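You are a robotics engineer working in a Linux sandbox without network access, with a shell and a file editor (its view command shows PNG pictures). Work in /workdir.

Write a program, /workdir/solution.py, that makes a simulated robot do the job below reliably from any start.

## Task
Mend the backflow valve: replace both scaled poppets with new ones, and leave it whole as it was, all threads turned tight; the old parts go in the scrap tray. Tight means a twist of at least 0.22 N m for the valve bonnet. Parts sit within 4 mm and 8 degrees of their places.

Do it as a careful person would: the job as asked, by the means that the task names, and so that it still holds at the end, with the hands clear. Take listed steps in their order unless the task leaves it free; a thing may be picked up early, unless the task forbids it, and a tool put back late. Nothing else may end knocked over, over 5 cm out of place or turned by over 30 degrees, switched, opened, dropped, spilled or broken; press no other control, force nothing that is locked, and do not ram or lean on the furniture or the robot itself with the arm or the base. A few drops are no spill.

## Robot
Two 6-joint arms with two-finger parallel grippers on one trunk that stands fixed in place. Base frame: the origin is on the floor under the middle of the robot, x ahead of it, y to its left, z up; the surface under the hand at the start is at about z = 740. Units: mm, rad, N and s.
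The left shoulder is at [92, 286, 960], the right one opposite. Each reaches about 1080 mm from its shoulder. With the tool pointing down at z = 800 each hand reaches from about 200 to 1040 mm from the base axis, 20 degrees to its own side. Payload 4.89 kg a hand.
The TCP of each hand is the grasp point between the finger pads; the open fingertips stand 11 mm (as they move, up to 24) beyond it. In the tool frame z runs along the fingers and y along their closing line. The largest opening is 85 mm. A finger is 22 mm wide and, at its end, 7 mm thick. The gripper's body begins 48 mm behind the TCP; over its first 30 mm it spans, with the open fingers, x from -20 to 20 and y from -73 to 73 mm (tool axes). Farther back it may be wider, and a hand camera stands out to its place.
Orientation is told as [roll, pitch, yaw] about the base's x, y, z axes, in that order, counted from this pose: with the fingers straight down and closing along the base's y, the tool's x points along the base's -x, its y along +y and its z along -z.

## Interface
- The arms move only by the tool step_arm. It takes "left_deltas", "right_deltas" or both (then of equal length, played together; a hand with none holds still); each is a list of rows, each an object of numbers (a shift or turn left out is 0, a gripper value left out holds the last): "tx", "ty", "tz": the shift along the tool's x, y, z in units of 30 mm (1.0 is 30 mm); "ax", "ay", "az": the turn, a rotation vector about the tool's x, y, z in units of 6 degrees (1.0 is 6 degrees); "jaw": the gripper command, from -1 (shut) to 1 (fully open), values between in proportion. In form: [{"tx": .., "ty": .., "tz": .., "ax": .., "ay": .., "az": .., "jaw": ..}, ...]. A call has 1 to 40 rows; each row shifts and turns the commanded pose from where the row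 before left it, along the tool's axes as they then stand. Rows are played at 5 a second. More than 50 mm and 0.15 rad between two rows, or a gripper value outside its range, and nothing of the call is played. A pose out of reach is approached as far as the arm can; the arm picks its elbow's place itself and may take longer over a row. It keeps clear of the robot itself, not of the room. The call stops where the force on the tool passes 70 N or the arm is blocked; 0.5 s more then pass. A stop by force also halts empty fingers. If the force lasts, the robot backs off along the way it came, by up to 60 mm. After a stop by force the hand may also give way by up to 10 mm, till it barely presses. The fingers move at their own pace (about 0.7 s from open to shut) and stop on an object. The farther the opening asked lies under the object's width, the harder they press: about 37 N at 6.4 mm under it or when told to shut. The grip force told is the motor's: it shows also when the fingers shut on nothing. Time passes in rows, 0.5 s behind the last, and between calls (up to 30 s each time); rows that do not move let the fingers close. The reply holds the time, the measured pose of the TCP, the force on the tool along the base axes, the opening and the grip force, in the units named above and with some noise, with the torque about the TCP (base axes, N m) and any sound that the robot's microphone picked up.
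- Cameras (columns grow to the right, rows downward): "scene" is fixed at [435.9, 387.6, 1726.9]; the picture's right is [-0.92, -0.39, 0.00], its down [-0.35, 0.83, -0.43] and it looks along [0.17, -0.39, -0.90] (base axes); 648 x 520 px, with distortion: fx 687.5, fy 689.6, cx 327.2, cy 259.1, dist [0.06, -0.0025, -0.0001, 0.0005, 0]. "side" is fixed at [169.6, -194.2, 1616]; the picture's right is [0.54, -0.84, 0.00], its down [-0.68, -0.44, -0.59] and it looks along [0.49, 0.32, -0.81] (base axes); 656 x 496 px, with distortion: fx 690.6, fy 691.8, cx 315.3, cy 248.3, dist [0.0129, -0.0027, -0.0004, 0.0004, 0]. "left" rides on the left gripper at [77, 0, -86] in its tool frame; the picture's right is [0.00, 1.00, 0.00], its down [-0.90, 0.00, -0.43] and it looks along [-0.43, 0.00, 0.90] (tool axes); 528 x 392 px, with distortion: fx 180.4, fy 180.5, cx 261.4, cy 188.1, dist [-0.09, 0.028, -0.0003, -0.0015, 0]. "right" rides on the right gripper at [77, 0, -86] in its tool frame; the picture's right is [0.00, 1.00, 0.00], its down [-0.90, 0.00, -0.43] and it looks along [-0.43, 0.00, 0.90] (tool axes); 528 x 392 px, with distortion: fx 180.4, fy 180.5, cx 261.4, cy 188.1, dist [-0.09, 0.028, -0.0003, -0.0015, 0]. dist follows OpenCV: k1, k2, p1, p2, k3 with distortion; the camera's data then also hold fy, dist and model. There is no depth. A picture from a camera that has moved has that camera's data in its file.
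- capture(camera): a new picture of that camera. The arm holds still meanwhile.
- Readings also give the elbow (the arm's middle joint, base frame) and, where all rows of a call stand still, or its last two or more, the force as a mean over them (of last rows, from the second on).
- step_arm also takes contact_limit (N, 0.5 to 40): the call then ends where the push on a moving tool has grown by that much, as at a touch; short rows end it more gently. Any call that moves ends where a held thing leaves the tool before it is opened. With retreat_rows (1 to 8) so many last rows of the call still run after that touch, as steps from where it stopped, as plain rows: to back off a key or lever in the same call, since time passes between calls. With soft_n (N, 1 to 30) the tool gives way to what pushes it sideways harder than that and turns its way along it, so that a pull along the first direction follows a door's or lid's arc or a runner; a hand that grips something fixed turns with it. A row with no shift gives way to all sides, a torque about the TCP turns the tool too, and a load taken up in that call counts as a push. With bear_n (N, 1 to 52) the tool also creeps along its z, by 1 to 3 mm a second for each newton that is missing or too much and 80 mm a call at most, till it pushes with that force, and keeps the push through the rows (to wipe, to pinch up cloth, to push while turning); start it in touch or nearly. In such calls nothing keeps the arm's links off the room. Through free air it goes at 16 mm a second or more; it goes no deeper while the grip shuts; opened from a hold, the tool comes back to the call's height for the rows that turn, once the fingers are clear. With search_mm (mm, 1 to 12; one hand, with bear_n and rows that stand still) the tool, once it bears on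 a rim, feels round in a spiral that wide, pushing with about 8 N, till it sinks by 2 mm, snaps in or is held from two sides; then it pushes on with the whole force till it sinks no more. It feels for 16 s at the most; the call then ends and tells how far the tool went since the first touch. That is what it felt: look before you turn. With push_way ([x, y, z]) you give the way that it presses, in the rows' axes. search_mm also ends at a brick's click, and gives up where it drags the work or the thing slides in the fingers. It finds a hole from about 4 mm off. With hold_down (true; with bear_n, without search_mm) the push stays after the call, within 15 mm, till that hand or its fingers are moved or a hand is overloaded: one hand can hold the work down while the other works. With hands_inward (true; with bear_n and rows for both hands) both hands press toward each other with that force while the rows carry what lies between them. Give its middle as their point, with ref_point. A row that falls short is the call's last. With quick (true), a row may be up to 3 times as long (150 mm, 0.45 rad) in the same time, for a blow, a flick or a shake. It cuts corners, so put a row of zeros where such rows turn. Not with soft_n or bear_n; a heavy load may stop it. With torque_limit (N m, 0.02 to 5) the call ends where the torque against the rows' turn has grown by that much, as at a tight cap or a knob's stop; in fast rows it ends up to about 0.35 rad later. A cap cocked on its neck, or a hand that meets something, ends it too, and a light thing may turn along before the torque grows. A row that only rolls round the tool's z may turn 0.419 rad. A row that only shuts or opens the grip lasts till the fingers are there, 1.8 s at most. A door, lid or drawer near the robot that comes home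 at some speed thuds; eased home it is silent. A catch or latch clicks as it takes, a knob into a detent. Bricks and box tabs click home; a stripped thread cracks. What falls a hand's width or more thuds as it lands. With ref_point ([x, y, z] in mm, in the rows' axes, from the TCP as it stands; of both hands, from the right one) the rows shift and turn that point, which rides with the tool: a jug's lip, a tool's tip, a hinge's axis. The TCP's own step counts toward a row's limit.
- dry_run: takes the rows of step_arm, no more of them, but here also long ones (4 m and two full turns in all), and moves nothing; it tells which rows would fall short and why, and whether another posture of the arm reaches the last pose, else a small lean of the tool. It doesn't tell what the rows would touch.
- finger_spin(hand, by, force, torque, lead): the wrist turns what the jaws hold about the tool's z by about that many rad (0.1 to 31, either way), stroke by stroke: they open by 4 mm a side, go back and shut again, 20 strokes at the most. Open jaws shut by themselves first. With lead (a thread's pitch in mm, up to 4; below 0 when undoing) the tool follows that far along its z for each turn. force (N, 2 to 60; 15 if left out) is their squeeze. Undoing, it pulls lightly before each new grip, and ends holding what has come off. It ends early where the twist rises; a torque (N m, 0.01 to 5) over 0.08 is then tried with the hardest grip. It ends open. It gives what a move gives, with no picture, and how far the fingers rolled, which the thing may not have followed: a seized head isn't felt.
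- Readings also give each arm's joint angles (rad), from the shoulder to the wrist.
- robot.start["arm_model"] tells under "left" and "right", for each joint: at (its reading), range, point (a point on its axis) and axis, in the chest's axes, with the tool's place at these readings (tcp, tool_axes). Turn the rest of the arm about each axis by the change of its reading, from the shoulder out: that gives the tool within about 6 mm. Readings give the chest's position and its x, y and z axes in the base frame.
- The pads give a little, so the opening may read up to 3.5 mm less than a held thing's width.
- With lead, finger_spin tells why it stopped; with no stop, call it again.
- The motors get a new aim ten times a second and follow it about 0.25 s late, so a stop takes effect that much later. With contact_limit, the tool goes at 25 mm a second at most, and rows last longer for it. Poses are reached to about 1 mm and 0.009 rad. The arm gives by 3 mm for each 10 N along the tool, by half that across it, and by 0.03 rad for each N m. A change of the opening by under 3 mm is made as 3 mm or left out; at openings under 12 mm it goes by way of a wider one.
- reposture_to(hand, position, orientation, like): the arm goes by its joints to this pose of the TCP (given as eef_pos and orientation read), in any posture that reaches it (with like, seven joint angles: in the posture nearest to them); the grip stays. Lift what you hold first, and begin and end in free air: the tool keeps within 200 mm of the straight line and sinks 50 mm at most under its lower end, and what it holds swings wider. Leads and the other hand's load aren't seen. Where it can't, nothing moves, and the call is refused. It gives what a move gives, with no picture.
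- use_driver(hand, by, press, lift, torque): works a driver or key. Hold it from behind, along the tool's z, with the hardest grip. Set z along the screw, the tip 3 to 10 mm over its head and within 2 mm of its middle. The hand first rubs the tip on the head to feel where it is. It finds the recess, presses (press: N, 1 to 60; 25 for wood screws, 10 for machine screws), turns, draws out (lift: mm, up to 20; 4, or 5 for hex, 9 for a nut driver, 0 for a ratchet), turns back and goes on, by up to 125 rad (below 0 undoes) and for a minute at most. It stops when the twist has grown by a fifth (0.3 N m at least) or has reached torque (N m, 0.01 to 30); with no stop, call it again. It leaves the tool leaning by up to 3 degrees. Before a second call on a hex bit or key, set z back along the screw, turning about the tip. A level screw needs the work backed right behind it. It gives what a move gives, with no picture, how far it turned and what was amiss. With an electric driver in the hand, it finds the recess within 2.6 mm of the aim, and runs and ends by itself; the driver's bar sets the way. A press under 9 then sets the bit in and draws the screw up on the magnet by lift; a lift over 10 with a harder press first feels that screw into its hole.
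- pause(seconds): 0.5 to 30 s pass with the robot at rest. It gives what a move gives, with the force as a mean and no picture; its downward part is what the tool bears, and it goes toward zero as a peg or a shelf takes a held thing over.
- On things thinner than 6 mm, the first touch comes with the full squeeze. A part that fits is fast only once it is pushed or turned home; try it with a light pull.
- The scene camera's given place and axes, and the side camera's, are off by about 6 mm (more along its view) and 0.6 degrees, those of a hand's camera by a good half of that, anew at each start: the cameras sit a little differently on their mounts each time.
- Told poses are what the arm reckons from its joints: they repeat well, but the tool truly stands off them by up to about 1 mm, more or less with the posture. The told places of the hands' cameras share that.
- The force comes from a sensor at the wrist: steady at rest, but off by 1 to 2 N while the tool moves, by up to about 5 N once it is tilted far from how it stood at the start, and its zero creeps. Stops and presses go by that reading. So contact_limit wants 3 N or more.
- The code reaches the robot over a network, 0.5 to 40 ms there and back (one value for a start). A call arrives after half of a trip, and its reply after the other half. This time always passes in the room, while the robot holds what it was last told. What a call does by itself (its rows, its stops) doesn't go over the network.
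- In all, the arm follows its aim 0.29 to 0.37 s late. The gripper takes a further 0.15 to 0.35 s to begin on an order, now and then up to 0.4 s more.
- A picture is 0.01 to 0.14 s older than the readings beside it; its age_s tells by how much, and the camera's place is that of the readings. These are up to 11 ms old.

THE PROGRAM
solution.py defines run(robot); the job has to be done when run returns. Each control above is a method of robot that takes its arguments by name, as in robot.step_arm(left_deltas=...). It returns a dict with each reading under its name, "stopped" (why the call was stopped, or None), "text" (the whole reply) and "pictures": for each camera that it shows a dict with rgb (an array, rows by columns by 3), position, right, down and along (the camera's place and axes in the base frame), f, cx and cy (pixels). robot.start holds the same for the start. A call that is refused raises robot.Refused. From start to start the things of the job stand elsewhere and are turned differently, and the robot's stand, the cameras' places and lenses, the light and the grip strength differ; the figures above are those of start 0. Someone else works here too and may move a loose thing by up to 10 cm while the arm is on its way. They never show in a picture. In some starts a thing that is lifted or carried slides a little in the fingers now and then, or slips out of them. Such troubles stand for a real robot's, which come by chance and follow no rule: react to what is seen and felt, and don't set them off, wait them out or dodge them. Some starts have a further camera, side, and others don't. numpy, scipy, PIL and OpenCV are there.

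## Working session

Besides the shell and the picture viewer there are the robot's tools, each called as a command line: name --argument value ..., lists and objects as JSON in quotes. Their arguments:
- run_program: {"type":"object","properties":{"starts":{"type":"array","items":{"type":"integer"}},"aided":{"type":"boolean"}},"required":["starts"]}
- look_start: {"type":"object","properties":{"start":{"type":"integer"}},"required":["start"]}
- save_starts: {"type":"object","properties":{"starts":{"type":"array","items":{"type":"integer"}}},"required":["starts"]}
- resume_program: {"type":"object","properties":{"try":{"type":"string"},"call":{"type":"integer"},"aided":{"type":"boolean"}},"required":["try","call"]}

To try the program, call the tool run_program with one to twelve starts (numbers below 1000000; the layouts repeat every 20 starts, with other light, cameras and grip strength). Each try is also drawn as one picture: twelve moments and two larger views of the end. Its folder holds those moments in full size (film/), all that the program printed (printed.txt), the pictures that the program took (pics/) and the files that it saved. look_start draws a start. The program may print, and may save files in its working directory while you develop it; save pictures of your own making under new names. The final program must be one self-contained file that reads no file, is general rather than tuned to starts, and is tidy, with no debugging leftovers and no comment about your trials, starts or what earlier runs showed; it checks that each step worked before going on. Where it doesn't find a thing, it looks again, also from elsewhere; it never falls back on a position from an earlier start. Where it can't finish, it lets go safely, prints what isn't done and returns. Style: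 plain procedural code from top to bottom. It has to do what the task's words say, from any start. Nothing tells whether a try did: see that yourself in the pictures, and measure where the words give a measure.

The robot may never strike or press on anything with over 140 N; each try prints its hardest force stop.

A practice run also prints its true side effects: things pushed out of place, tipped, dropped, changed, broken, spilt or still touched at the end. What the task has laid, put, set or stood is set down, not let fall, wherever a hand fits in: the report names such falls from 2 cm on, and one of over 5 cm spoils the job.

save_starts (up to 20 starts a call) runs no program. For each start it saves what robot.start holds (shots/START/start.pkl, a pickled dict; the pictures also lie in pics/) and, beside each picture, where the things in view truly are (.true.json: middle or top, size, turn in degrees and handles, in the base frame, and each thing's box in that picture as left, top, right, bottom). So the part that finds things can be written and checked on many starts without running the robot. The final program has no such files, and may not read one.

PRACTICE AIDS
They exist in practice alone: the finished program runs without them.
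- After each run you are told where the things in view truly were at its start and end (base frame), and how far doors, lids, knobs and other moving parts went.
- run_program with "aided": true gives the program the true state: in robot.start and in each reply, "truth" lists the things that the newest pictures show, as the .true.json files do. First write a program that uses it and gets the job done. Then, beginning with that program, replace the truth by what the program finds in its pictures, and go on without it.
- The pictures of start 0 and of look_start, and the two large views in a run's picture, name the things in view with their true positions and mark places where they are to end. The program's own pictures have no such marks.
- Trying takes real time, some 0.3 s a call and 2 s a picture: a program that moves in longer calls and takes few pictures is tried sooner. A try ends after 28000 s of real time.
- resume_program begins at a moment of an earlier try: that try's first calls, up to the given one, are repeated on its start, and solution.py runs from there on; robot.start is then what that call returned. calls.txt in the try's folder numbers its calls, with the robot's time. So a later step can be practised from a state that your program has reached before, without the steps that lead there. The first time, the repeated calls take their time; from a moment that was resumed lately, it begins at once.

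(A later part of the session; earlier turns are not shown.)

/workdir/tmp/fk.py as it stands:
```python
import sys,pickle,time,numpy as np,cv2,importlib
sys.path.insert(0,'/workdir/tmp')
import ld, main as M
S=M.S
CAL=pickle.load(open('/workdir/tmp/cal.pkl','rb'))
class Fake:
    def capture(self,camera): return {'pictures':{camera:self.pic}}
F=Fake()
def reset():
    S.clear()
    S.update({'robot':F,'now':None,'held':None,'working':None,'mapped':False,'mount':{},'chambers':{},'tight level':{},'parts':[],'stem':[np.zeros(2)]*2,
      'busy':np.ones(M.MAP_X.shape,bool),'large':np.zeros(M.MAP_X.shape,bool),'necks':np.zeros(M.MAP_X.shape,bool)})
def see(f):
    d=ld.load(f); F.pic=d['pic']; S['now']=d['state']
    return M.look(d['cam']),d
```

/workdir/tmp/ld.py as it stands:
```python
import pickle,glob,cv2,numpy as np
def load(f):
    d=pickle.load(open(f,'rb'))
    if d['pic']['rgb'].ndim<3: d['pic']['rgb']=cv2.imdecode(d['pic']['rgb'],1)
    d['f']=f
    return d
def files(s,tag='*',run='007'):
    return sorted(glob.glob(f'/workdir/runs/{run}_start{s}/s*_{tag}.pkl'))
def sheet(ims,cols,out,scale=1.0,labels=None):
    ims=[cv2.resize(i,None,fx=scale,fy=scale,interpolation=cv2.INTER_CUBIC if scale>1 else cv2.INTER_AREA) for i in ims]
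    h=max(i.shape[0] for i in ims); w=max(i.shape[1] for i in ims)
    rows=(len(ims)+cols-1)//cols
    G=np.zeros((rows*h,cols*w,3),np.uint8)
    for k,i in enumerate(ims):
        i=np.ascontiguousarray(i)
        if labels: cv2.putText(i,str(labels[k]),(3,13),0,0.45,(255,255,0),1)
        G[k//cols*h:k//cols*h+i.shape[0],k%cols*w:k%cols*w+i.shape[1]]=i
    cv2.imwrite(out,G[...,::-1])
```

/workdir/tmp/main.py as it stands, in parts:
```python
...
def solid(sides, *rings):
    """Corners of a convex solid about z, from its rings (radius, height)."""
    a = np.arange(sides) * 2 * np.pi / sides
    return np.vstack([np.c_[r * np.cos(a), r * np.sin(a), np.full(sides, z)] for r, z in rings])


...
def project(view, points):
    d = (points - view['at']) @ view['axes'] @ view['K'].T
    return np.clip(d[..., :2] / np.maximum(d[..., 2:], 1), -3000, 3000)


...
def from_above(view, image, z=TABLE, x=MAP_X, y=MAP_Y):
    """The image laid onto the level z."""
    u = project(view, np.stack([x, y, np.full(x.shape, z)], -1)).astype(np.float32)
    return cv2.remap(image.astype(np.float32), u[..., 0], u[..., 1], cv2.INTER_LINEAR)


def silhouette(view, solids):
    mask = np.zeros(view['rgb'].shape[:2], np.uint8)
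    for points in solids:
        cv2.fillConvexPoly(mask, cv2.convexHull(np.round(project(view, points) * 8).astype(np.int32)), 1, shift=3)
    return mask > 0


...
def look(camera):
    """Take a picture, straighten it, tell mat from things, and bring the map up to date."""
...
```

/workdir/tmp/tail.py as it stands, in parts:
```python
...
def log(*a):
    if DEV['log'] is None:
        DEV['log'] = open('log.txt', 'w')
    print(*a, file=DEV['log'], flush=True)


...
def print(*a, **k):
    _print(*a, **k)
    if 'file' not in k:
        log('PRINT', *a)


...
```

```bash
cd /workdir/runs; cat 009_start14/log.txt | cut -c1-250; cat 009_start14/calls.txt | cut -c1-200; grep -v "^#.*travel" 009_start13/log.txt | grep -E "MOUNT|CHAMBERS|marks|CAP|SIGHT|GRASP|INVALVE|fit|shows" | cut -c1-200 | head -90
```

```text
#1 survey>rest l 1.3 p [508.1, 189.4, 1122.3] o [0.0, 0.0, 0.0] j 0.206 F [0.7, 0.2, 0.2] T 0.01 w 85.3 | 
#2 survey>rest l 4.3 p [439.9, 460.5, 1059.7] o [-0.009, 0.0, -0.01] j -0.48 F [-0.1, -0.1, 0.1] T 0.02 w 85.3 | the left forearm leant on something, up to 34 N / stops so far: 1 / stopped in row 9 (left hand): the arm was blocked (forearm on somethi
PRINT stopped: the arm was stopped: stopped in row 9 (left hand): the arm was blocked (forearm on something outside); the commanded pose is now the measured one
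PRINT not done: bonnet 1: put on table; bonnet 2: put on table; retainer 1: put on table; retainer 2: put on table; spring 1: put on table; spring 2: put on table; old poppet 1: put in tray; old poppet 2: put in tray; new poppet 1: g; new poppet 2: g
PRINT clock 4.3 cpu 0 pics 0
1 1.3 s step_arm
2 4.3 s step_arm
   marks 317
   marks 327
   MOUNT right [ 1.4 -1.  -4.2  1.4  1.   0.9]
   fit [647.2 -63.7 799.2] [0.4 0.  0. ] 0.8
   shows 1.0
   CAP (array([647.2, -63.7, 799.2]), np.float64(0.4), 'truth-d [-2.2 -0.3] z 831.0 tilt 0 yaw -90.0')
   fit [645.7  14.6 801.1] [0.2 0.  0. ] 0.89
   shows 1.0
   CAP (array([645.7,  14.6, 801.1]), np.float64(0.2), 'truth-d [-0.7 -0.6] z 831.0 tilt 0 yaw -90.0')
   CHAMBERS right [array([645.6, -63.4]), array([645.2,  14.7])] [np.float64(799.2093514259279), np.float64(801.1306445019047)] ['truth-d [-0.6 -0.6] z 831.0 tilt 0 yaw -90.0', 'truth-d [-0.2 -0.7] z 
   SIGHT new poppet 0 (array([ 553.4, -358.7,  740. ]), array([0., 0., 0.]), 'truth-d [-0.4  0.7] z 774.0 tilt 0 yaw -39.0')
   marks 271
   marks 272
   MOUNT left [ 3.5  1.9 -3.4 -3.2 -0.6 -0.1]
   fit [645.2 -63.7 802.1] [0.1 0.  0. ] 0.75
   shows 1.0
   CAP (array([645.2, -63.7, 802.1]), np.float64(0.1), 'truth-d [-0.2 -0.3] z 831.0 tilt 0 yaw -90.0')
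   fit [645.3  14.4 802.4] [0.1 0.  0. ] 0.77
   shows 1.0
   CAP (array([645.3,  14.4, 802.4]), np.float64(0.1), 'truth-d [-0.3 -0.4] z 831.0 tilt 0 yaw -90.0')
   CHAMBERS left [array([645.4, -63.6]), array([645.6,  14.4])] [np.float64(802.1106103909285), np.float64(802.3786495305241)] ['truth-d [-0.4 -0.4] z 831.0 tilt 0 yaw -90.0', 'truth-d [-0.6 -0.4] z 8
   SIGHT new poppet 1 (array([554.1, -64.1, 740. ]), array([0., 0., 0.]), 'truth-d [-0.1  0.1] z 774.0 tilt 0 yaw 124.0')
   fit [647.5 -63.8 798.5] [0.2 0.  0. ] 0.78
   shows 1.0
   CAP (array([647.5, -63.8, 798.5]), np.float64(0.2), 'truth-d [-2.5 -0.2] z 831.0 tilt 0 yaw -90.0')
   GRASP bonnet 0 38.7 [ 0.   0.  33.7]
   shows 1.0
   SIGHT bonnet 0 (array([496.5,  18. , 740. ]), array([-1.2,  0. ,  0. ]), 'truth-d [-0.5 -0. ] z 769.0 tilt 0 yaw -90.0')
   fit [645.6  14.4 801.5] [0.3 0.  0. ] 0.72
   shows 1.0
   CAP (array([645.6,  14.4, 801.5]), np.float64(0.3), 'truth-d [-0.6 -0.4] z 831.0 tilt 0 yaw -90.0')
   GRASP bonnet 1 38.7 [-0.1 -0.  33.7]
   shows 1.0
   SIGHT bonnet 1 (array([496.5, 110.4, 740. ]), array([-1.5,  0. ,  0. ]), 'truth-d [-0.5 -0.4] z 769.0 tilt 0 yaw -90.0')
   GRASP retainer 0 26.9 [-0.2 -0.  18.7]
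   shows 1.0
   SIGHT retainer 0 (array([411.6,  37.9, 740. ]), array([0., 0., 0.]), 'truth-d [-0.6  0.1] z 746.0 tilt 0 yaw -90.0')
   GRASP retainer 1 26.9 [ 0.3 -0.  18.6]
   shows 1.0
   SIGHT retainer 1 (array([409.1, 117.5, 740. ]), array([0., 0., 0.]), 'truth-d [-1.1 -0.5] z 746.0 tilt 0 yaw -90.0')
   GRASP spring 0 20.3 [ 0.8 -0.  29.4]
   shows 1.0
   SIGHT spring 0 (array([432.4, -46. , 740. ]), array([0., 0., 0.]), 'truth-d [-0.4 -1. ] z 760.0 tilt 0 yaw -90.0')
   GRASP spring 1 20.3 [ 0.  -0.  30.1]
   shows 1.0
   SIGHT spring 1 (array([448.3, 199.1, 740. ]), array([0., 0., 0.]), 'truth-d [-0.3 -1.1] z 760.0 tilt 0 yaw -91.0')
   GRASP old poppet 0 12.0 [ 0.3 -0.  47.1]
   shows 1.0
   shows 0.71
   GRASP old poppet 1 12.0 [ 0.3 -0.  47.6]
   shows 1.0
   shows 0.7
   SIGHT new poppet 0 (array([ 552.9, -358.7,  740. ]), array([0., 0., 0.]), 'truth-d [0.1 0.7] z 774.0 tilt 0 yaw -39.0')
   fit [ 553.3 -358.3  740. ] [0. 0. 0.] 0.96
   fit [ 553.5 -357.9  740. ] [0. 0. 0.] 0.98
   GRASP new poppet 0 12.0 [-0.6 -0.  47.8]
   fit [644.9 -63.4 784. ] [0. 0. 0.] 1.0
   shows 0.0
   INVALVE False [array([-0.7, -0. ]), array([0., 0.])]
   GRASP new poppet 0 12.0 [-0.8 -0.  47.6]
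   fit [644.3 -64.8 784. ] [0. 0. 0.] 1.0
   shows 0.0
   INVALVE False [array([-1.1, -1.2]), array([0., 0.])]
   GRASP new poppet 0 12.0 [ 0.  -0.  47.1]
   fit [643.8 -64.6 784. ] [0. 0. 0.] 0.94
   shows 0.0
   INVALVE False [array([-1.6, -1.1]), array([0., 0.])]
   GRASP new poppet 0 12.0 [ 0.  -0.  47.3]
   fit [644.1 -64.4 784. ] [0. 0. 0.] 0.94
   shows 0.0
   INVALVE False [array([-1.4, -0.8]), array([0., 0.])]
   GRASP new poppet 0 12.0 [ 0.2  0.1 47.2]
   fit [644.7 -64.  784. ] [0. 0. 0.] 0.94
   shows 0.0
   INVALVE False [array([-0.7, -0.4]), array([0., 0.])]
   GRASP new poppet 0 12.0 [ 0.1  0.  47.1]
   fit [644.3 -64.3 784. ] [0. 0. 0.] 0.88
   shows 0.0
   INVALVE False [array([-1.1, -0.8]), array([0., 0.])]
   GRASP new poppet 0 12.0 [-0.   0.  47.9]
   fit [645.5 -64.3 784. ] [0. 0. 0.] 0.94
   shows 0.0
   INVALVE False [array([ 0.1, -0.7]), array([0., 0.])]
   GRASP new poppet 0 12.0 [ 0.5  0.  47.7]
   fit [645.9 -64.7 784. ] [0. 0. 0.] 0.88
   shows 0.0
   INVALVE False [array([ 0.5, -1.2]), array([0., 0.])]
```

View /workdir/runs/009_start14/film.png

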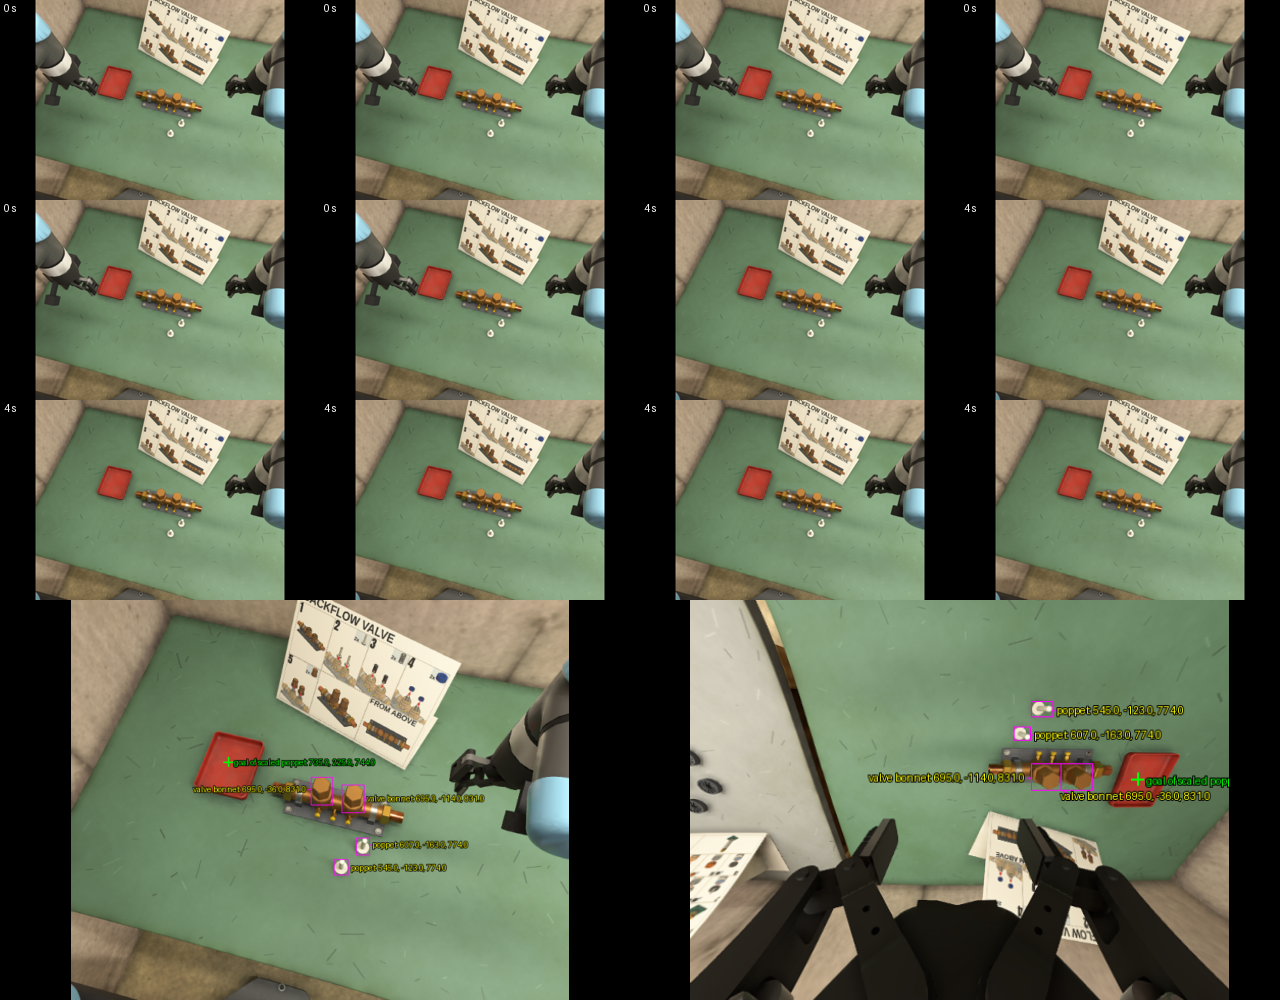

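```bash
cd /workdir/tmp; cat > u3.py <<'E'
from fk import *
ims=[]
X,Y=np.meshgrid(np.arange(0,1400,6.),np.arange(-1000,1000,6.),indexing='ij')
for s in range(20):
    st=pickle.load(open(f'/workdir/shots/{s}/start.pkl','rb'))
    reset(); S['now']=st
    mat=np.zeros(X.shape,bool); img=np.zeros(X.shape+(3,),np.uint8)
    for c in ('right','left','side','scene'):
        if c not in st['pictures']: continue
        F.pic=st['pictures'][c]
        v=M.look(c)
        m=M.from_above(v,cv2.medianBlur(v['mat'].astype(np.uint8),5),740,X,Y)>0.5
        sn=M.from_above(v,v['seen'],740,X,Y)>0.99
        if c in M.SIDE: img[sn]=M.from_above(v,v['rgb'],740,X,Y)[sn]
        img[m]=(0,160,0)
        mat|=m
    mat=cv2.morphologyEx(mat.astype(np.uint8),cv2.MORPH_OPEN,np.ones((7,7)))>0
    print(s,'x',X[mat].min(),X[mat].max(),'y',Y[mat].min(),Y[mat].max(),'chest',st['chest position'],'L',st['left_eef_pos'],st['left_elbow'],'R',st['right_eef_pos'],st['right_elbow'])
    ims.append(img[::-1,::-1])
ld.sheet(ims,5,'c.png',1.0,list(range(20)))
st=pickle.load(open(f'/workdir/shots/14/start.pkl','rb'))
import pprint; pprint.pprint(st['arm_model']['left'],width=200)
E
python u3.py
```

```text
0 x 198.0 1098.0 y -580.0 728.0 chest [-0.0, 0.3, 959.9] L [524.8, 394.1, 1045.5] [28.0, 405.1, 1384.0] R [554.5, -80.2, 1110.8] [145.0, -379.1, 1374.0]
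1 x 216.0 1116.0 y -718.0 596.0 chest [0.0, 0.1, 960.1] L [603.8, 261.2, 1144.0] [117.9, 410.1, 1381.0] R [607.4, -376.3, 1045.6] [111.8, -422.0, 1382.1]
2 x 288.0 1194.0 y -622.0 674.0 chest [-0.0, 0.1, 960.2] L [652.8, 305.9, 1063.3] [162.9, 416.0, 1371.9] R [546.0, -248.1, 1039.5] [79.1, -412.2, 1385.0]
3 x 294.0 1194.0 y -676.0 614.0 chest [-0.1, 0.1, 959.9] L [532.3, 174.6, 1080.7] [85.9, 406.9, 1384.0] R [500.2, -252.8, 1114.4] [20.0, -416.0, 1383.0]
4 x 204.0 1104.0 y -622.0 674.0 chest [0.1, -0.0, 960.1] L [645.0, 352.6, 1060.3] [147.9, 423.1, 1376.1] R [680.8, -294.9, 1053.4] [193.1, -415.0, 1363.9]
5 x 282.0 1182.0 y -718.0 566.0 chest [0.0, -0.1, 959.9] L [525.3, 195.5, 1138.9] [64.9, 412.0, 1385.1] R [531.1, -347.6, 1134.4] [25.9, -408.1, 1384.1]
6 x 294.0 1200.0 y -568.0 728.0 chest [0.0, 0.1, 960.1] L [544.3, 346.4, 1125.6] [41.1, 409.8, 1384.9] R [550.8, -104.6, 1078.5] [133.1, -387.1, 1376.8]
7 x 192.0 1104.0 y -676.0 620.0 chest [-0.0, -0.0, 959.9] L [599.0, 277.1, 1041.3] [121.1, 411.8, 1381.0] R [515.8, -219.8, 1078.0] [52.0, -414.1, 1385.1]
8 x 192.0 1098.0 y -718.0 596.0 chest [-0.1, 0.0, 960.0] L [517.9, 214.9, 1073.4] [57.0, 412.8, 1384.9] R [508.4, -235.5, 1109.1] [35.1, -416.0, 1383.9]
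9 x 252.0 1128.0 y -574.0 716.0 chest [-0.2, -0.0, 959.9] L [536.6, 414.2, 1122.6] [28.0, 403.8, 1384.2] R [542.1, -142.2, 1140.0] [104.0, -400.0, 1382.0]
10 x 288.0 1194.0 y -640.0 680.0 chest [0.0, -0.1, 960.0] L [543.4, 269.5, 1135.0] [56.0, 413.0, 1385.0] R [513.7, -224.8, 1111.1] [44.0, -414.9, 1385.1]
11 x 246.0 1152.0 y -676.0 620.0 chest [-0.1, -0.1, 960.0] L [668.7, 275.9, 1049.8] [185.9, 411.1, 1366.0] R [585.9, -255.3, 1121.7] [102.0, -411.0, 1382.8]
12 x 192.0 1098.0 y -718.0 572.0 chest [-0.2, 0.2, 959.9] L [546.4, 122.2, 1076.9] [121.8, 392.9, 1379.9] R [587.2, -431.8, 1097.2] [81.8, -419.0, 1385.0]
13 x 240.0 1140.0 y -670.0 620.0 chest [0.1, 0.1, 960.1] L [570.4, 195.6, 1110.8] [108.1, 404.9, 1382.0] R [531.4, -178.4, 1123.1] [79.2, -408.9, 1384.0]
14 x 288.0 1188.0 y -724.0 566.0 chest [0.0, -0.0, 960.0] L [527.8, 189.3, 1122.0] [71.1, 411.1, 1384.9] R [622.7, -326.1, 1143.1] [122.9, -417.0, 1380.0]Traceback (most recent call last):
  File "/workdir/tmp/u3.py", line 11, in <module>
    v=M.look(c)
  File "/workdir/tmp/main.py", line 272, in look
    raise Trouble('the %s camera does not see the mat' % camera)
main.Trouble: the left camera does not see the mat
```

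View /workdir/tmp/c.png

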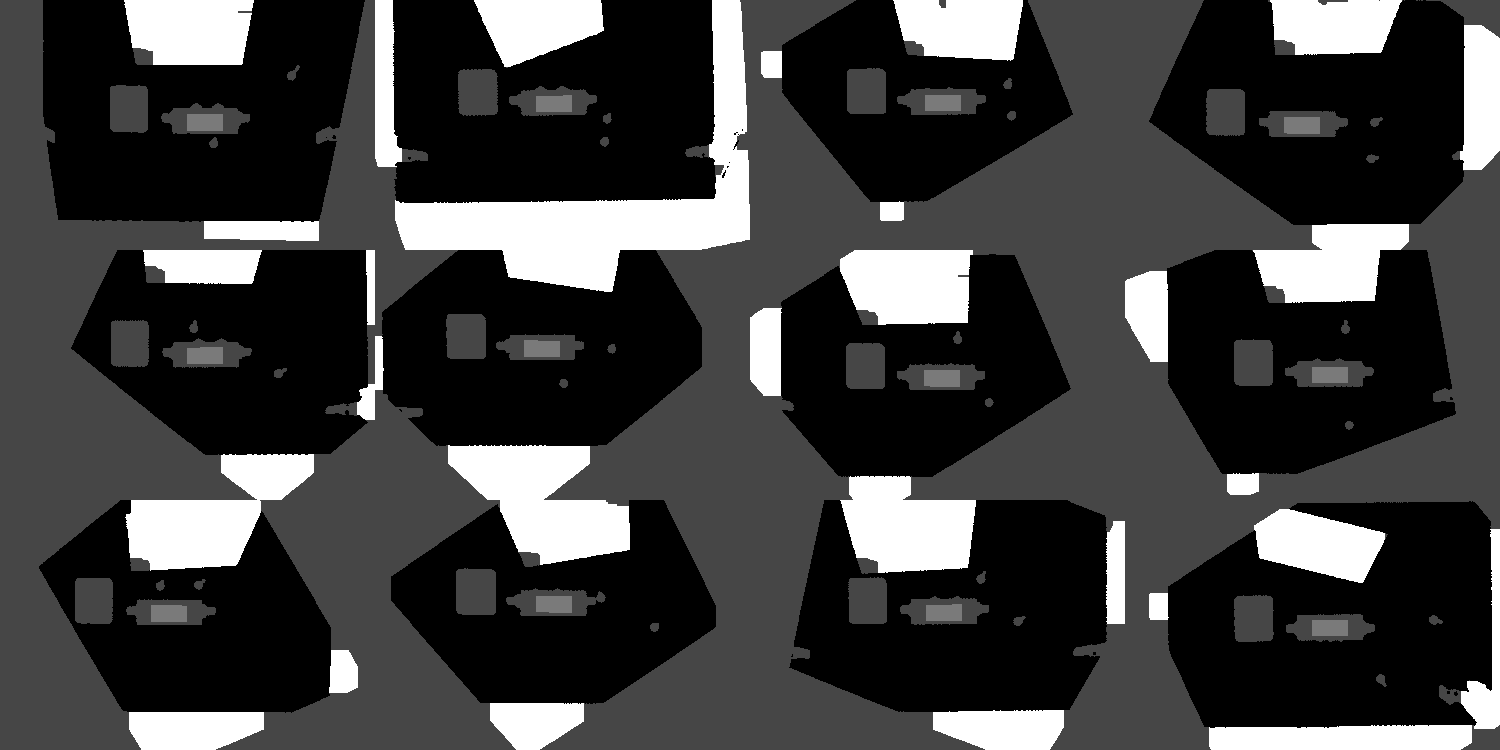

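```bash
cd /workdir/tmp; cat > u4.py <<'E'
from fk import *
ims=[]
for s in range(20):
    st=pickle.load(open(f'/workdir/shots/{s}/start.pkl','rb'))
    out=[]
    for c in ('left','right','scene','side'):
        if c not in st['pictures']: continue
        rgb=st['pictures'][c]['rgb'].astype(np.float32)
        logs=np.log(cv2.GaussianBlur(rgb,(0,0),0.6)+4); tint=logs[...,[0,2]]-logs[...,[1]]
        g=(tint[...,0]<0)&(tint[...,1]<0.05)&(logs[...,1]>3.7)
        out.append((c,round(float(g.mean()),2),np.round(np.median(tint[g],0),2).tolist() if g.any() else None,round(float(np.median(logs[g][:,1])),1) if g.any() else None))
        if s==15: ims.append(st['pictures'][c]['rgb'])
    print(s,' '.join('%s %.2f (%.2f %.2f) %.1f'%(c,a,*t,l) for c,a,t,l in out if t))
ld.sheet(ims,2,'c.png',1.0)
E
python u4.py
```

```text
0 left 0.49 (-0.20 -0.26) 5.1 right 0.65 (-0.28 -0.18) 5.1 scene 0.61 (-0.22 -0.24) 5.0 side 0.71 (-0.26 -0.23) 4.9
1 left 0.40 (-0.16 -0.25) 5.1 right 0.48 (-0.21 -0.23) 4.9 scene 0.70 (-0.20 -0.24) 4.9 side 0.44 (-0.18 -0.26) 4.8
2 left 0.49 (-0.18 -0.28) 5.1 right 0.54 (-0.18 -0.30) 4.9 scene 0.46 (-0.18 -0.29) 5.0 side 0.38 (-0.20 -0.30) 4.9
3 left 0.50 (-0.18 -0.28) 4.8 right 0.42 (-0.19 -0.28) 4.8 scene 0.63 (-0.17 -0.28) 4.7 side 0.47 (-0.21 -0.26) 4.8
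4 left 0.42 (-0.18 -0.28) 4.9 right 0.44 (-0.22 -0.27) 5.0 scene 0.61 (-0.22 -0.26) 4.9 side 0.38 (-0.25 -0.27) 4.9
5 left 0.42 (-0.16 -0.23) 5.3 right 0.43 (-0.20 -0.23) 5.0 scene 0.57 (-0.19 -0.24) 5.0 side 0.45 (-0.18 -0.23) 5.0
6 left 0.46 (-0.22 -0.28) 4.8 right 0.56 (-0.24 -0.30) 4.8 scene 0.58 (-0.22 -0.28) 4.8 side 0.47 (-0.22 -0.28) 4.9
7 left 0.48 (-0.21 -0.21) 5.1 right 0.64 (-0.24 -0.21) 5.0 scene 0.59 (-0.20 -0.25) 5.0 side 0.58 (-0.22 -0.17) 5.1
8 left 0.49 (-0.18 -0.21) 5.0 right 0.54 (-0.18 -0.22) 5.0 scene 0.74 (-0.25 -0.18) 4.9 side 0.51 (-0.26 -0.21) 4.9
9 left 0.45 (-0.24 -0.24) 5.1 right 0.54 (-0.26 -0.24) 4.7 scene 0.77 (-0.27 -0.21) 4.8 side 0.31 (-0.24 -0.29) 4.7
10 left 0.45 (-0.20 -0.25) 4.9 right 0.43 (-0.20 -0.25) 4.7 scene 0.61 (-0.21 -0.25) 4.6 side 0.46 (-0.21 -0.25) 4.9
11 left 0.54 (-0.26 -0.17) 5.1 right 0.48 (-0.23 -0.22) 5.0 scene 0.59 (-0.16 -0.26) 5.0 side 0.57 (-0.23 -0.21) 5.1
12 left 0.53 (-0.27 -0.18) 4.9 right 0.57 (-0.27 -0.17) 4.8 scene 0.64 (-0.27 -0.15) 4.8 side 0.40 (-0.29 -0.19) 4.7
13 left 0.47 (-0.19 -0.28) 5.0 right 0.55 (-0.20 -0.27) 5.2 scene 0.59 (-0.18 -0.27) 5.0 side 0.60 (-0.24 -0.29) 5.1
14 left 0.43 (-0.18 -0.26) 5.0 right 0.47 (-0.24 -0.24) 4.9 scene 0.71 (-0.26 -0.23) 5.0 side 0.59 (-0.28 -0.24) 5.0
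15 left 0.40 (-0.05 -0.28) 5.1 right 0.41 (-0.21 -0.24) 4.8 scene 0.65 (-0.21 -0.22) 4.9 side 0.45 (-0.24 -0.23) 4.9
16 left 0.41 (-0.21 -0.25) 4.9 right 0.59 (-0.20 -0.22) 5.0 scene 0.60 (-0.20 -0.24) 5.0 side 0.46 (-0.23 -0.26) 4.9
17 left 0.55 (-0.26 -0.23) 4.8 right 0.60 (-0.27 -0.22) 4.9 scene 0.50 (-0.24 -0.23) 4.8 side 0.31 (-0.26 -0.26) 5.0
18 left 0.42 (-0.22 -0.23) 4.8 right 0.56 (-0.24 -0.23) 4.9 scene 0.60 (-0.24 -0.20) 4.8 side 0.53 (-0.28 -0.25) 4.8
19 left 0.54 (-0.17 -0.28) 5.1 right 0.50 (-0.15 -0.30) 5.1 scene 0.58 (-0.17 -0.28) 5.0 side 0.49 (-0.20 -0.30) 4.7
```

View /workdir/tmp/c.png

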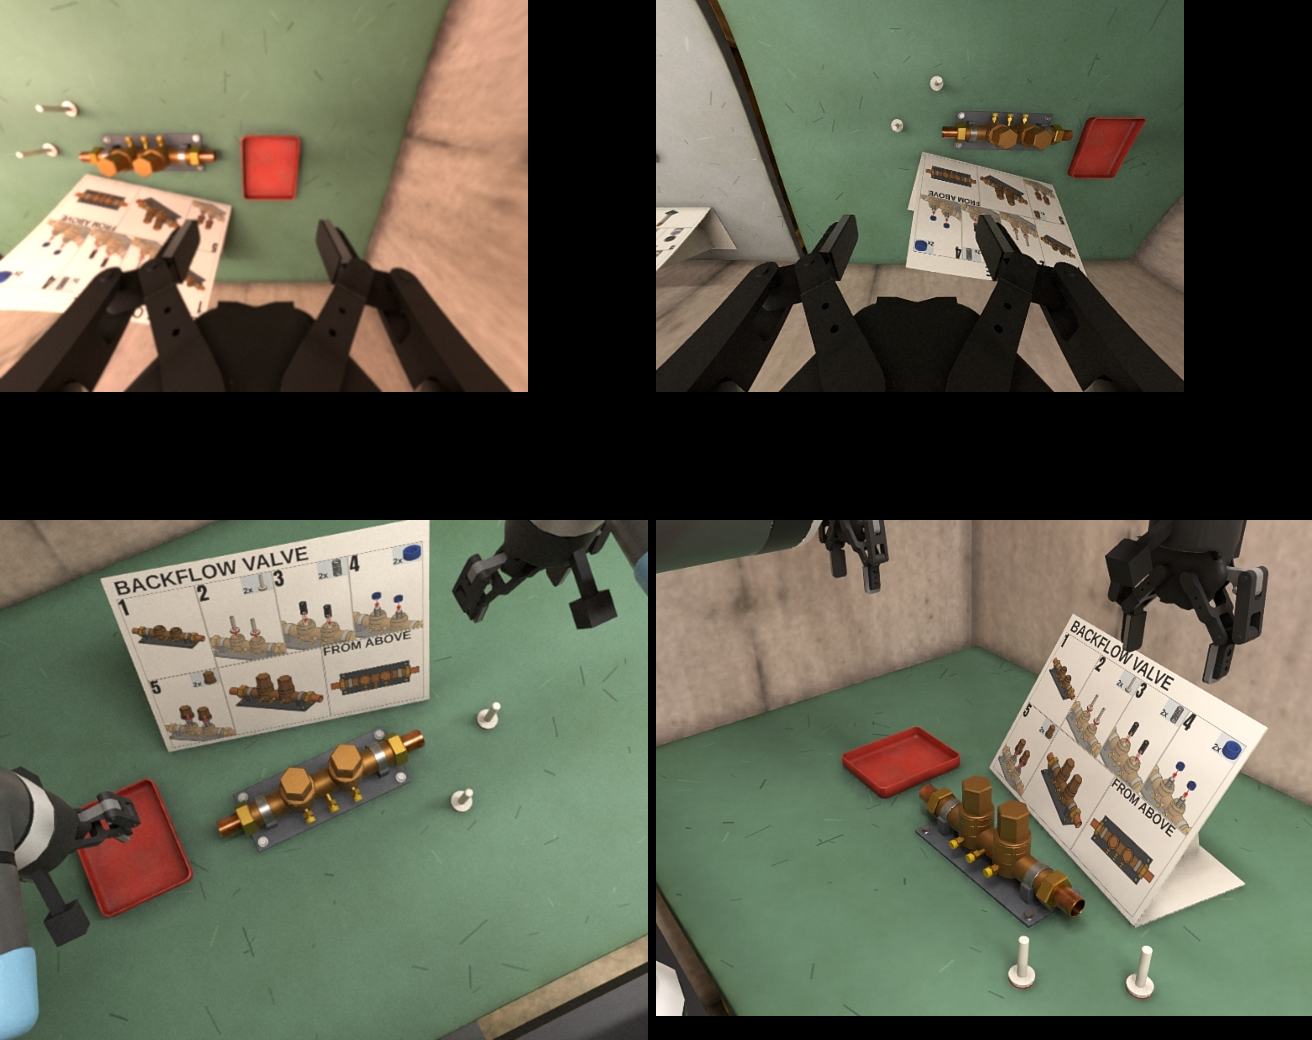

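save_starts --starts '[100,101,102,103,104,105,106,107,108,109,110,111,112,113,114,115,116,117,118,119]'

```text
shots/100: start.pkl, pics/000_scene.true.json, pics/000_right.true.json, pics/000_left.true.json, pics/000_side.true.json
shots/101: start.pkl, pics/000_scene.true.json, pics/000_right.true.json, pics/000_left.true.json, pics/000_side.true.json
shots/102: start.pkl, pics/000_scene.true.json, pics/000_right.true.json, pics/000_left.true.json, pics/000_side.true.json
shots/103: start.pkl, pics/000_scene.true.json, pics/000_right.true.json, pics/000_left.true.json, pics/000_side.true.json
shots/104: start.pkl, pics/000_scene.true.json, pics/000_right.true.json, pics/000_left.true.json, pics/000_side.true.json
shots/105: start.pkl, pics/000_scene.true.json, pics/000_right.true.json, pics/000_left.true.json, pics/000_side.true.json
shots/106: start.pkl, pics/000_scene.true.json, pics/000_right.true.json, pics/000_left.true.json, pics/000_side.true.json
shots/107: start.pkl, pics/000_scene.true.json, pics/000_right.true.json, pics/000_left.true.json, pics/000_side.true.json
shots/108: start.pkl, pics/000_scene.true.json, pics/000_right.true.json, pics/000_left.true.json, pics/000_side.true.json
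shots/109: start.pkl, pics/000_scene.true.json, pics/000_right.true.json, pics/000_left.true.json, pics/000_side.true.json
shots/110: start.pkl, pics/000_scene.true.json, pics/000_right.true.json, pics/000_left.true.json, pics/000_side.true.json
shots/111: start.pkl, pics/000_scene.true.json, pics/000_right.true.json, pics/000_left.true.json, pics/000_side.true.json
shots/112: start.pkl, pics/000_scene.true.json, pics/000_right.true.json, pics/000_left.true.json, pics/000_side.true.json
shots/113: start.pkl, pics/000_scene.true.json, pics/000_right.true.json, pics/000_left.true.json, pics/000_side.true.json
shots/114: start.pkl, pics/000_scene.true.json, pics/000_right.true.json, pics/000_left.true.json, pics/000_side.true.json
shots/115: start.pkl, pics/000_scene.true.json, pics/000_right.true.json, pics/000_left.true.json, pics/000_side.true.json
shots/116: start.pkl, pics/000_scene.true.json, pics/000_right.true.json, pics/000_left.true.json, pics/000_side.true.json
shots/117: start.pkl, pics/000_scene.true.json, pics/000_right.true.json, pics/000_left.true.json, pics/000_side.true.json
shots/118: start.pkl, pics/000_scene.true.json, pics/000_right.true.json, pics/000_left.true.json, pics/000_side.true.json
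shots/119: start.pkl, pics/000_scene.true.json, pics/000_right.true.json, pics/000_left.true.json, pics/000_side.true.json
```

save_starts --starts '[120,121,122,123,124,125,126,127,128,129,130,131,132,133,134,135,136,137,138,139]'

```text
shots/120: start.pkl, pics/000_scene.true.json, pics/000_right.true.json, pics/000_left.true.json, pics/000_side.true.json
shots/121: start.pkl, pics/000_scene.true.json, pics/000_right.true.json, pics/000_left.true.json, pics/000_side.true.json
shots/122: start.pkl, pics/000_scene.true.json, pics/000_right.true.json, pics/000_left.true.json, pics/000_side.true.json
shots/123: start.pkl, pics/000_scene.true.json, pics/000_right.true.json, pics/000_left.true.json, pics/000_side.true.json
shots/124: start.pkl, pics/000_scene.true.json, pics/000_right.true.json, pics/000_left.true.json, pics/000_side.true.json
shots/125: start.pkl, pics/000_scene.true.json, pics/000_right.true.json, pics/000_left.true.json, pics/000_side.true.json
shots/126: start.pkl, pics/000_scene.true.json, pics/000_right.true.json, pics/000_left.true.json, pics/000_side.true.json
shots/127: start.pkl, pics/000_scene.true.json, pics/000_right.true.json, pics/000_left.true.json, pics/000_side.true.json
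shots/128: start.pkl, pics/000_scene.true.json, pics/000_right.true.json, pics/000_left.true.json, pics/000_side.true.json
shots/129: start.pkl, pics/000_scene.true.json, pics/000_right.true.json, pics/000_left.true.json, pics/000_side.true.json
shots/130: start.pkl, pics/000_scene.true.json, pics/000_right.true.json, pics/000_left.true.json, pics/000_side.true.json
shots/131: start.pkl, pics/000_scene.true.json, pics/000_right.true.json, pics/000_left.true.json, pics/000_side.true.json
shots/132: start.pkl, pics/000_scene.true.json, pics/000_right.true.json, pics/000_left.true.json, pics/000_side.true.json
shots/133: start.pkl, pics/000_scene.true.json, pics/000_right.true.json, pics/000_left.true.json, pics/000_side.true.json
shots/134: start.pkl, pics/000_scene.true.json, pics/000_right.true.json, pics/000_left.true.json, pics/000_side.true.json
shots/135: start.pkl, pics/000_scene.true.json, pics/000_right.true.json, pics/000_left.true.json, pics/000_side.true.json
shots/136: start.pkl, pics/000_scene.true.json, pics/000_right.true.json, pics/000_left.true.json, pics/000_side.true.json
shots/137: start.pkl, pics/000_scene.true.json, pics/000_right.true.json, pics/000_left.true.json, pics/000_side.true.json
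shots/138: start.pkl, pics/000_scene.true.json, pics/000_right.true.json, pics/000_left.true.json, pics/000_side.true.json
shots/139: start.pkl, pics/000_scene.true.json, pics/000_right.true.json, pics/000_left.true.json, pics/000_side.true.json
```

save_starts --starts '[140,141,142,143,144,145,146,147,148,149,150,151,152,153,154,155,156,157,158,159]'

```text
shots/140: start.pkl, pics/000_scene.true.json, pics/000_right.true.json, pics/000_left.true.json, pics/000_side.true.json
shots/141: start.pkl, pics/000_scene.true.json, pics/000_right.true.json, pics/000_left.true.json, pics/000_side.true.json
shots/142: start.pkl, pics/000_scene.true.json, pics/000_right.true.json, pics/000_left.true.json, pics/000_side.true.json
shots/143: start.pkl, pics/000_scene.true.json, pics/000_right.true.json, pics/000_left.true.json, pics/000_side.true.json
shots/144: start.pkl, pics/000_scene.true.json, pics/000_right.true.json, pics/000_left.true.json, pics/000_side.true.json
shots/145: start.pkl, pics/000_scene.true.json, pics/000_right.true.json, pics/000_left.true.json, pics/000_side.true.json
shots/146: start.pkl, pics/000_scene.true.json, pics/000_right.true.json, pics/000_left.true.json, pics/000_side.true.json
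shots/147: start.pkl, pics/000_scene.true.json, pics/000_right.true.json, pics/000_left.true.json, pics/000_side.true.json
shots/148: start.pkl, pics/000_scene.true.json, pics/000_right.true.json, pics/000_left.true.json, pics/000_side.true.json
shots/149: start.pkl, pics/000_scene.true.json, pics/000_right.true.json, pics/000_left.true.json, pics/000_side.true.json
shots/150: start.pkl, pics/000_scene.true.json, pics/000_right.true.json, pics/000_left.true.json, pics/000_side.true.json
shots/151: start.pkl, pics/000_scene.true.json, pics/000_right.true.json, pics/000_left.true.json, pics/000_side.true.json
shots/152: start.pkl, pics/000_scene.true.json, pics/000_right.true.json, pics/000_left.true.json, pics/000_side.true.json
shots/153: start.pkl, pics/000_scene.true.json, pics/000_right.true.json, pics/000_left.true.json, pics/000_side.true.json
shots/154: start.pkl, pics/000_scene.true.json, pics/000_right.true.json, pics/000_left.true.json, pics/000_side.true.json
shots/155: start.pkl, pics/000_scene.true.json, pics/000_right.true.json, pics/000_left.true.json, pics/000_side.true.json
shots/156: start.pkl, pics/000_scene.true.json, pics/000_right.true.json, pics/000_left.true.json, pics/000_side.true.json
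shots/157: start.pkl, pics/000_scene.true.json, pics/000_right.true.json, pics/000_left.true.json, pics/000_side.true.json
shots/158: start.pkl, pics/000_scene.true.json, pics/000_right.true.json, pics/000_left.true.json, pics/000_side.true.json
shots/159: start.pkl, pics/000_scene.true.json, pics/000_right.true.json, pics/000_left.true.json, pics/000_side.true.json
```

```bash
cd /workdir/tmp; cat > u4.py <<'E'
from fk import *
rows=[]
for s in list(range(20))+list(range(100,160)):
    st=pickle.load(open(f'/workdir/shots/{s}/start.pkl','rb'))
    for c in ('left','right','scene'):
        rgb=st['pictures'][c]['rgb'].astype(np.float32)
        logs=np.log(cv2.GaussianBlur(rgb,(0,0),0.6)+4); tint=logs[...,[0,2]]-logs[...,[1]]
        g=(tint.sum(2)<-0.2)&(tint[...,0]<0.05)&(logs[...,1]>3.7)
        t=np.median(tint[g],0)
        grey=rgb.mean(2)
        gr=np.hypot(cv2.Sobel(grey,-1,1,0,ksize=1),cv2.Sobel(grey,-1,0,1,ksize=1))/2
        b=cv2.GaussianBlur(grey,(0,0),3); gb=np.hypot(cv2.Sobel(b,-1,1,0,ksize=1),cv2.Sobel(b,-1,0,1,ksize=1))/2
        k=(gb>np.percentile(gb,99))
        r=np.median(cv2.dilate(gr,np.ones((5,5)))[k]/gb[k]); sig=3/np.sqrt(max(r*r-1,.01))
        noise=1.48*np.median(np.abs(grey-cv2.GaussianBlur(grey,(0,0),1.5))[g])
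        spread=1.48*np.median(np.abs(tint[g]-t),0)
        rows.append((s,c,t[0],t[1],np.exp(np.median(logs[g][:,1])),sig,noise,(rgb.max(2)>=254).mean(),spread[0],spread[1]))
A=np.array([r[2:] for r in rows])
names='red blue level blur noise clip sr sb'.split()
for i,n in enumerate(names):
    o=np.argsort(A[:,i])
    print(n,np.round(np.percentile(A[:,i],[5,50,95]),3),'low',[(rows[j][0],rows[j][1][0],round(float(A[j,i]),2)) for j in o[:4]],'high',[(rows[j][0],rows[j][1][0],round(float(A[j,i]),2)) for j in o[::-1][:7]])
pickle.dump(rows,open('camstats.pkl','wb'))
sel=[]
H=[j for j in range(len(rows)) if rows[j][1]!='scene']
for i,sg,n in ((0,-1,3),(0,1,1),(1,1,1),(1,-1,1),(2,1,2),(2,-1,2),(3,-1,3),(4,-1,2),(5,-1,1)):
    sel+= [j for j in sorted(H,key=lambda j:sg*A[j,i]) if j not in sel][:n]
ld.sheet([pickle.load(open(f'/workdir/shots/{rows[j][0]}/start.pkl','rb'))['pictures'][rows[j][1]]['rgb'][:280] for j in sel],4,'c.png',0.8,[rows[j][:2] for j in sel])
E
python u4.py
```

```text
red [-0.273 -0.212 -0.159] low [(127, 'r', -0.39), (131, 'r', -0.34), (159, 'r', -0.3), (100, 's', -0.3)] high [(15, 'l', -0.05), (113, 'r', -0.11), (135, 'l', -0.12), (111, 's', -0.13), (133, 'l', -0.14), (123, 's', -0.14), (123, 'r', -0.14)]
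blue [-0.293 -0.242 -0.185] low [(113, 'r', -0.33), (101, 'r', -0.33), (150, 's', -0.31), (2, 'r', -0.3)] high [(127, 'r', -0.15), (12, 's', -0.16), (134, 's', -0.16), (131, 'r', -0.17), (12, 'r', -0.17), (100, 's', -0.17), (142, 'l', -0.18)]
level [118.802 143.451 173.221] low [(10, 's', 104.02), (10, 'r', 108.57), (117, 's', 110.14), (3, 's', 110.33)] high [(148, 'r', 244.07), (150, 'l', 202.12), (5, 'l', 198.83), (131, 's', 190.48), (118, 'r', 189.92), (142, 'r', 187.7), (148, 'l', 186.01)]
blur [0.498 0.658 1.011] low [(136, 's', 0.45), (147, 's', 0.45), (158, 's', 0.46), (7, 's', 0.47)] high [(143, 'l', 1.2), (159, 'l', 1.14), (9, 'r', 1.09), (15, 'l', 1.08), (159, 'r', 1.06), (11, 'l', 1.06), (152, 'r', 1.05)]
noise [0.713 1.224 2.161] low [(2, 'r', 0.65), (141, 's', 0.65), (157, 'l', 0.66), (153, 'r', 0.66)] high [(2, 's', 2.36), (112, 's', 2.33), (111, 'l', 2.32), (133, 'r', 2.3), (101, 'l', 2.29), (154, 'l', 2.28), (145, 'l', 2.2)]
clip [0.    0.002 0.072] low [(2, 'r', 0.0), (4, 'l', 0.0), (6, 'l', 0.0), (9, 'r', 0.0)] high [(148, 'r', 0.43), (142, 'r', 0.13), (131, 's', 0.12), (149, 's', 0.11), (144, 's', 0.11), (150, 's', 0.1), (123, 's', 0.1)]
sr [0.014 0.023 0.032] low [(107, 's', 0.01), (129, 's', 0.01), (137, 's', 0.01), (3, 's', 0.01)] high [(148, 'l', 0.03), (135, 'r', 0.03), (100, 'r', 0.03), (11, 'l', 0.03), (13, 'r', 0.03), (108, 'r', 0.03), (136, 'l', 0.03)]
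sb [0.018 0.027 0.037] low [(116, 's', 0.01), (9, 's', 0.02), (151, 's', 0.02), (131, 's', 0.02)] high [(13, 'l', 0.04), (4, 'l', 0.04), (0, 'l', 0.04), (118, 'l', 0.04), (144, 'l', 0.04), (108, 'l', 0.04), (122, 'l', 0.04)]
```

View /workdir/tmp/c.png

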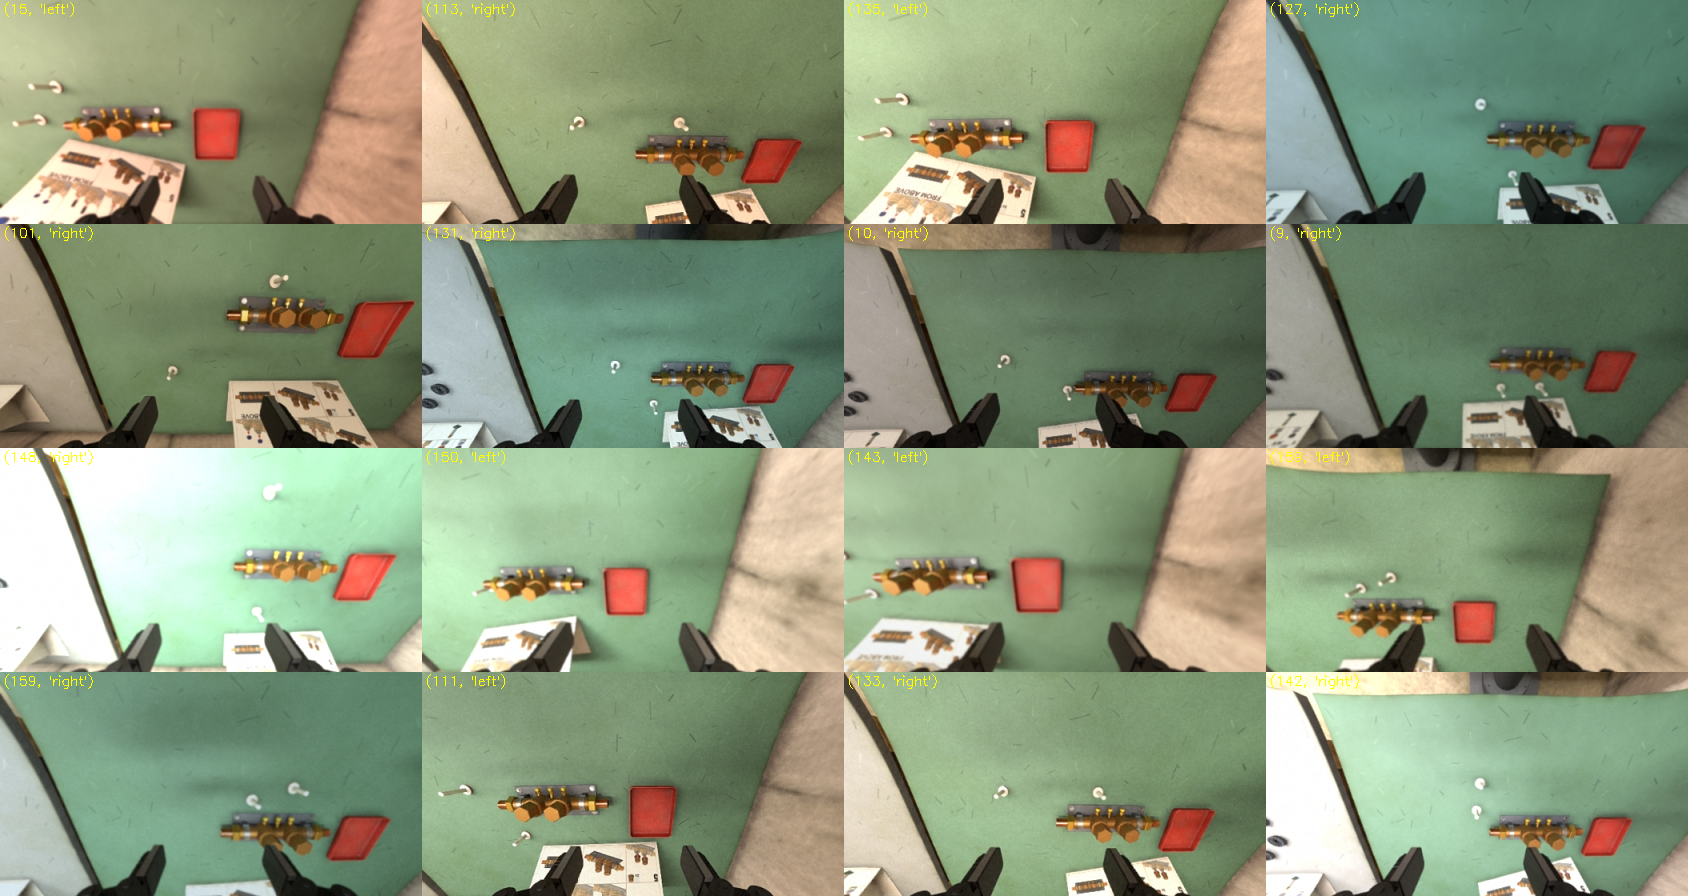

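```bash
cd /workdir/tmp; cat > u5.py <<'E'
from fk import *
fs=ld.files(13,'put_in_valve','009')[:1]+[f for s in (1,3,5,9) for f in ld.files(s,'stem')[1:3]+ld.files(s,'put_poppet')[-1:]]
ims=[]
for f in fs:
    reset(); d=ld.load(f)
    s=int(f.split('start')[1].split('/')[0])
    S['mount']=d.get('mount') or {h:CAL[(s,h)][0] for h in M.SIDE}
    v,d=see(f)
    p=np.array(d['state'][d['cam']+'_eef_pos'])
    t=min([t for t in d['truth'] if t['name']=='poppet'],key=lambda t:np.linalg.norm(np.array(t['centre'][:2])-p[:2]))
    c=np.array([*t['centre'][:2],851.])
    disc=M.silhouette(v,[M.solid(24,(4,0))+c])
    print(f[-30:],p[2],disc.sum(),(disc&v['seen']).sum(),np.round(np.median(v['tint'][disc],0),2),np.median(v['rgb'][disc],0))
    u=M.project(v,c).astype(int)
    im=v['rgb'].astype(np.uint8).copy(); im[~v['seen']]//=2
    ims.append(im[u[1]-55:u[1]+35,u[0]-50:u[0]+50])
ld.sheet(ims,7,'c.png',2.4)
E
python u5.py
```

```text
_start13/s051_put_in_valve.pkl 896.7 76 0 [0.3  0.08] [184. 166. 136.]
/runs/007_start1/s099_stem.pkl 897.0 84 0 [0.29 0.09] [187. 165. 140.]
/runs/007_start1/s108_stem.pkl 896.4 80 0 [0.29 0.09] [198. 175. 149.]
007_start1/s089_put_poppet.pkl 897.5 80 0 [0.32 0.06] [154. 135. 114.]
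/runs/007_start3/s099_stem.pkl 897.1 74 0 [0.29 0.1 ] [161.  144.5 120. ]
/runs/007_start3/s108_stem.pkl 896.9 71 0 [0.29 0.1 ] [168. 152. 128.]
007_start3/s089_put_poppet.pkl 897.1 81 0 [0.32 0.08] [138. 120.  97.]
/runs/007_start5/s099_stem.pkl 897.0 75 0 [0.28 0.11] [207. 185. 162.]
/runs/007_start5/s108_stem.pkl 896.7 72 0 [0.28 0.09] [229. 203. 177.]
007_start5/s089_put_poppet.pkl 896.7 75 0 [0.32 0.04] [130. 113.  94.]
/runs/007_start9/s099_stem.pkl 897.2 75 0 [0.3  0.09] [152. 144. 122.]
/runs/007_start9/s108_stem.pkl 896.8 72 0 [0.3  0.09] [158. 151. 130.]
007_start9/s089_put_poppet.pkl 896.6 71 0 [0.32 0.06] [147. 136. 113.]
```

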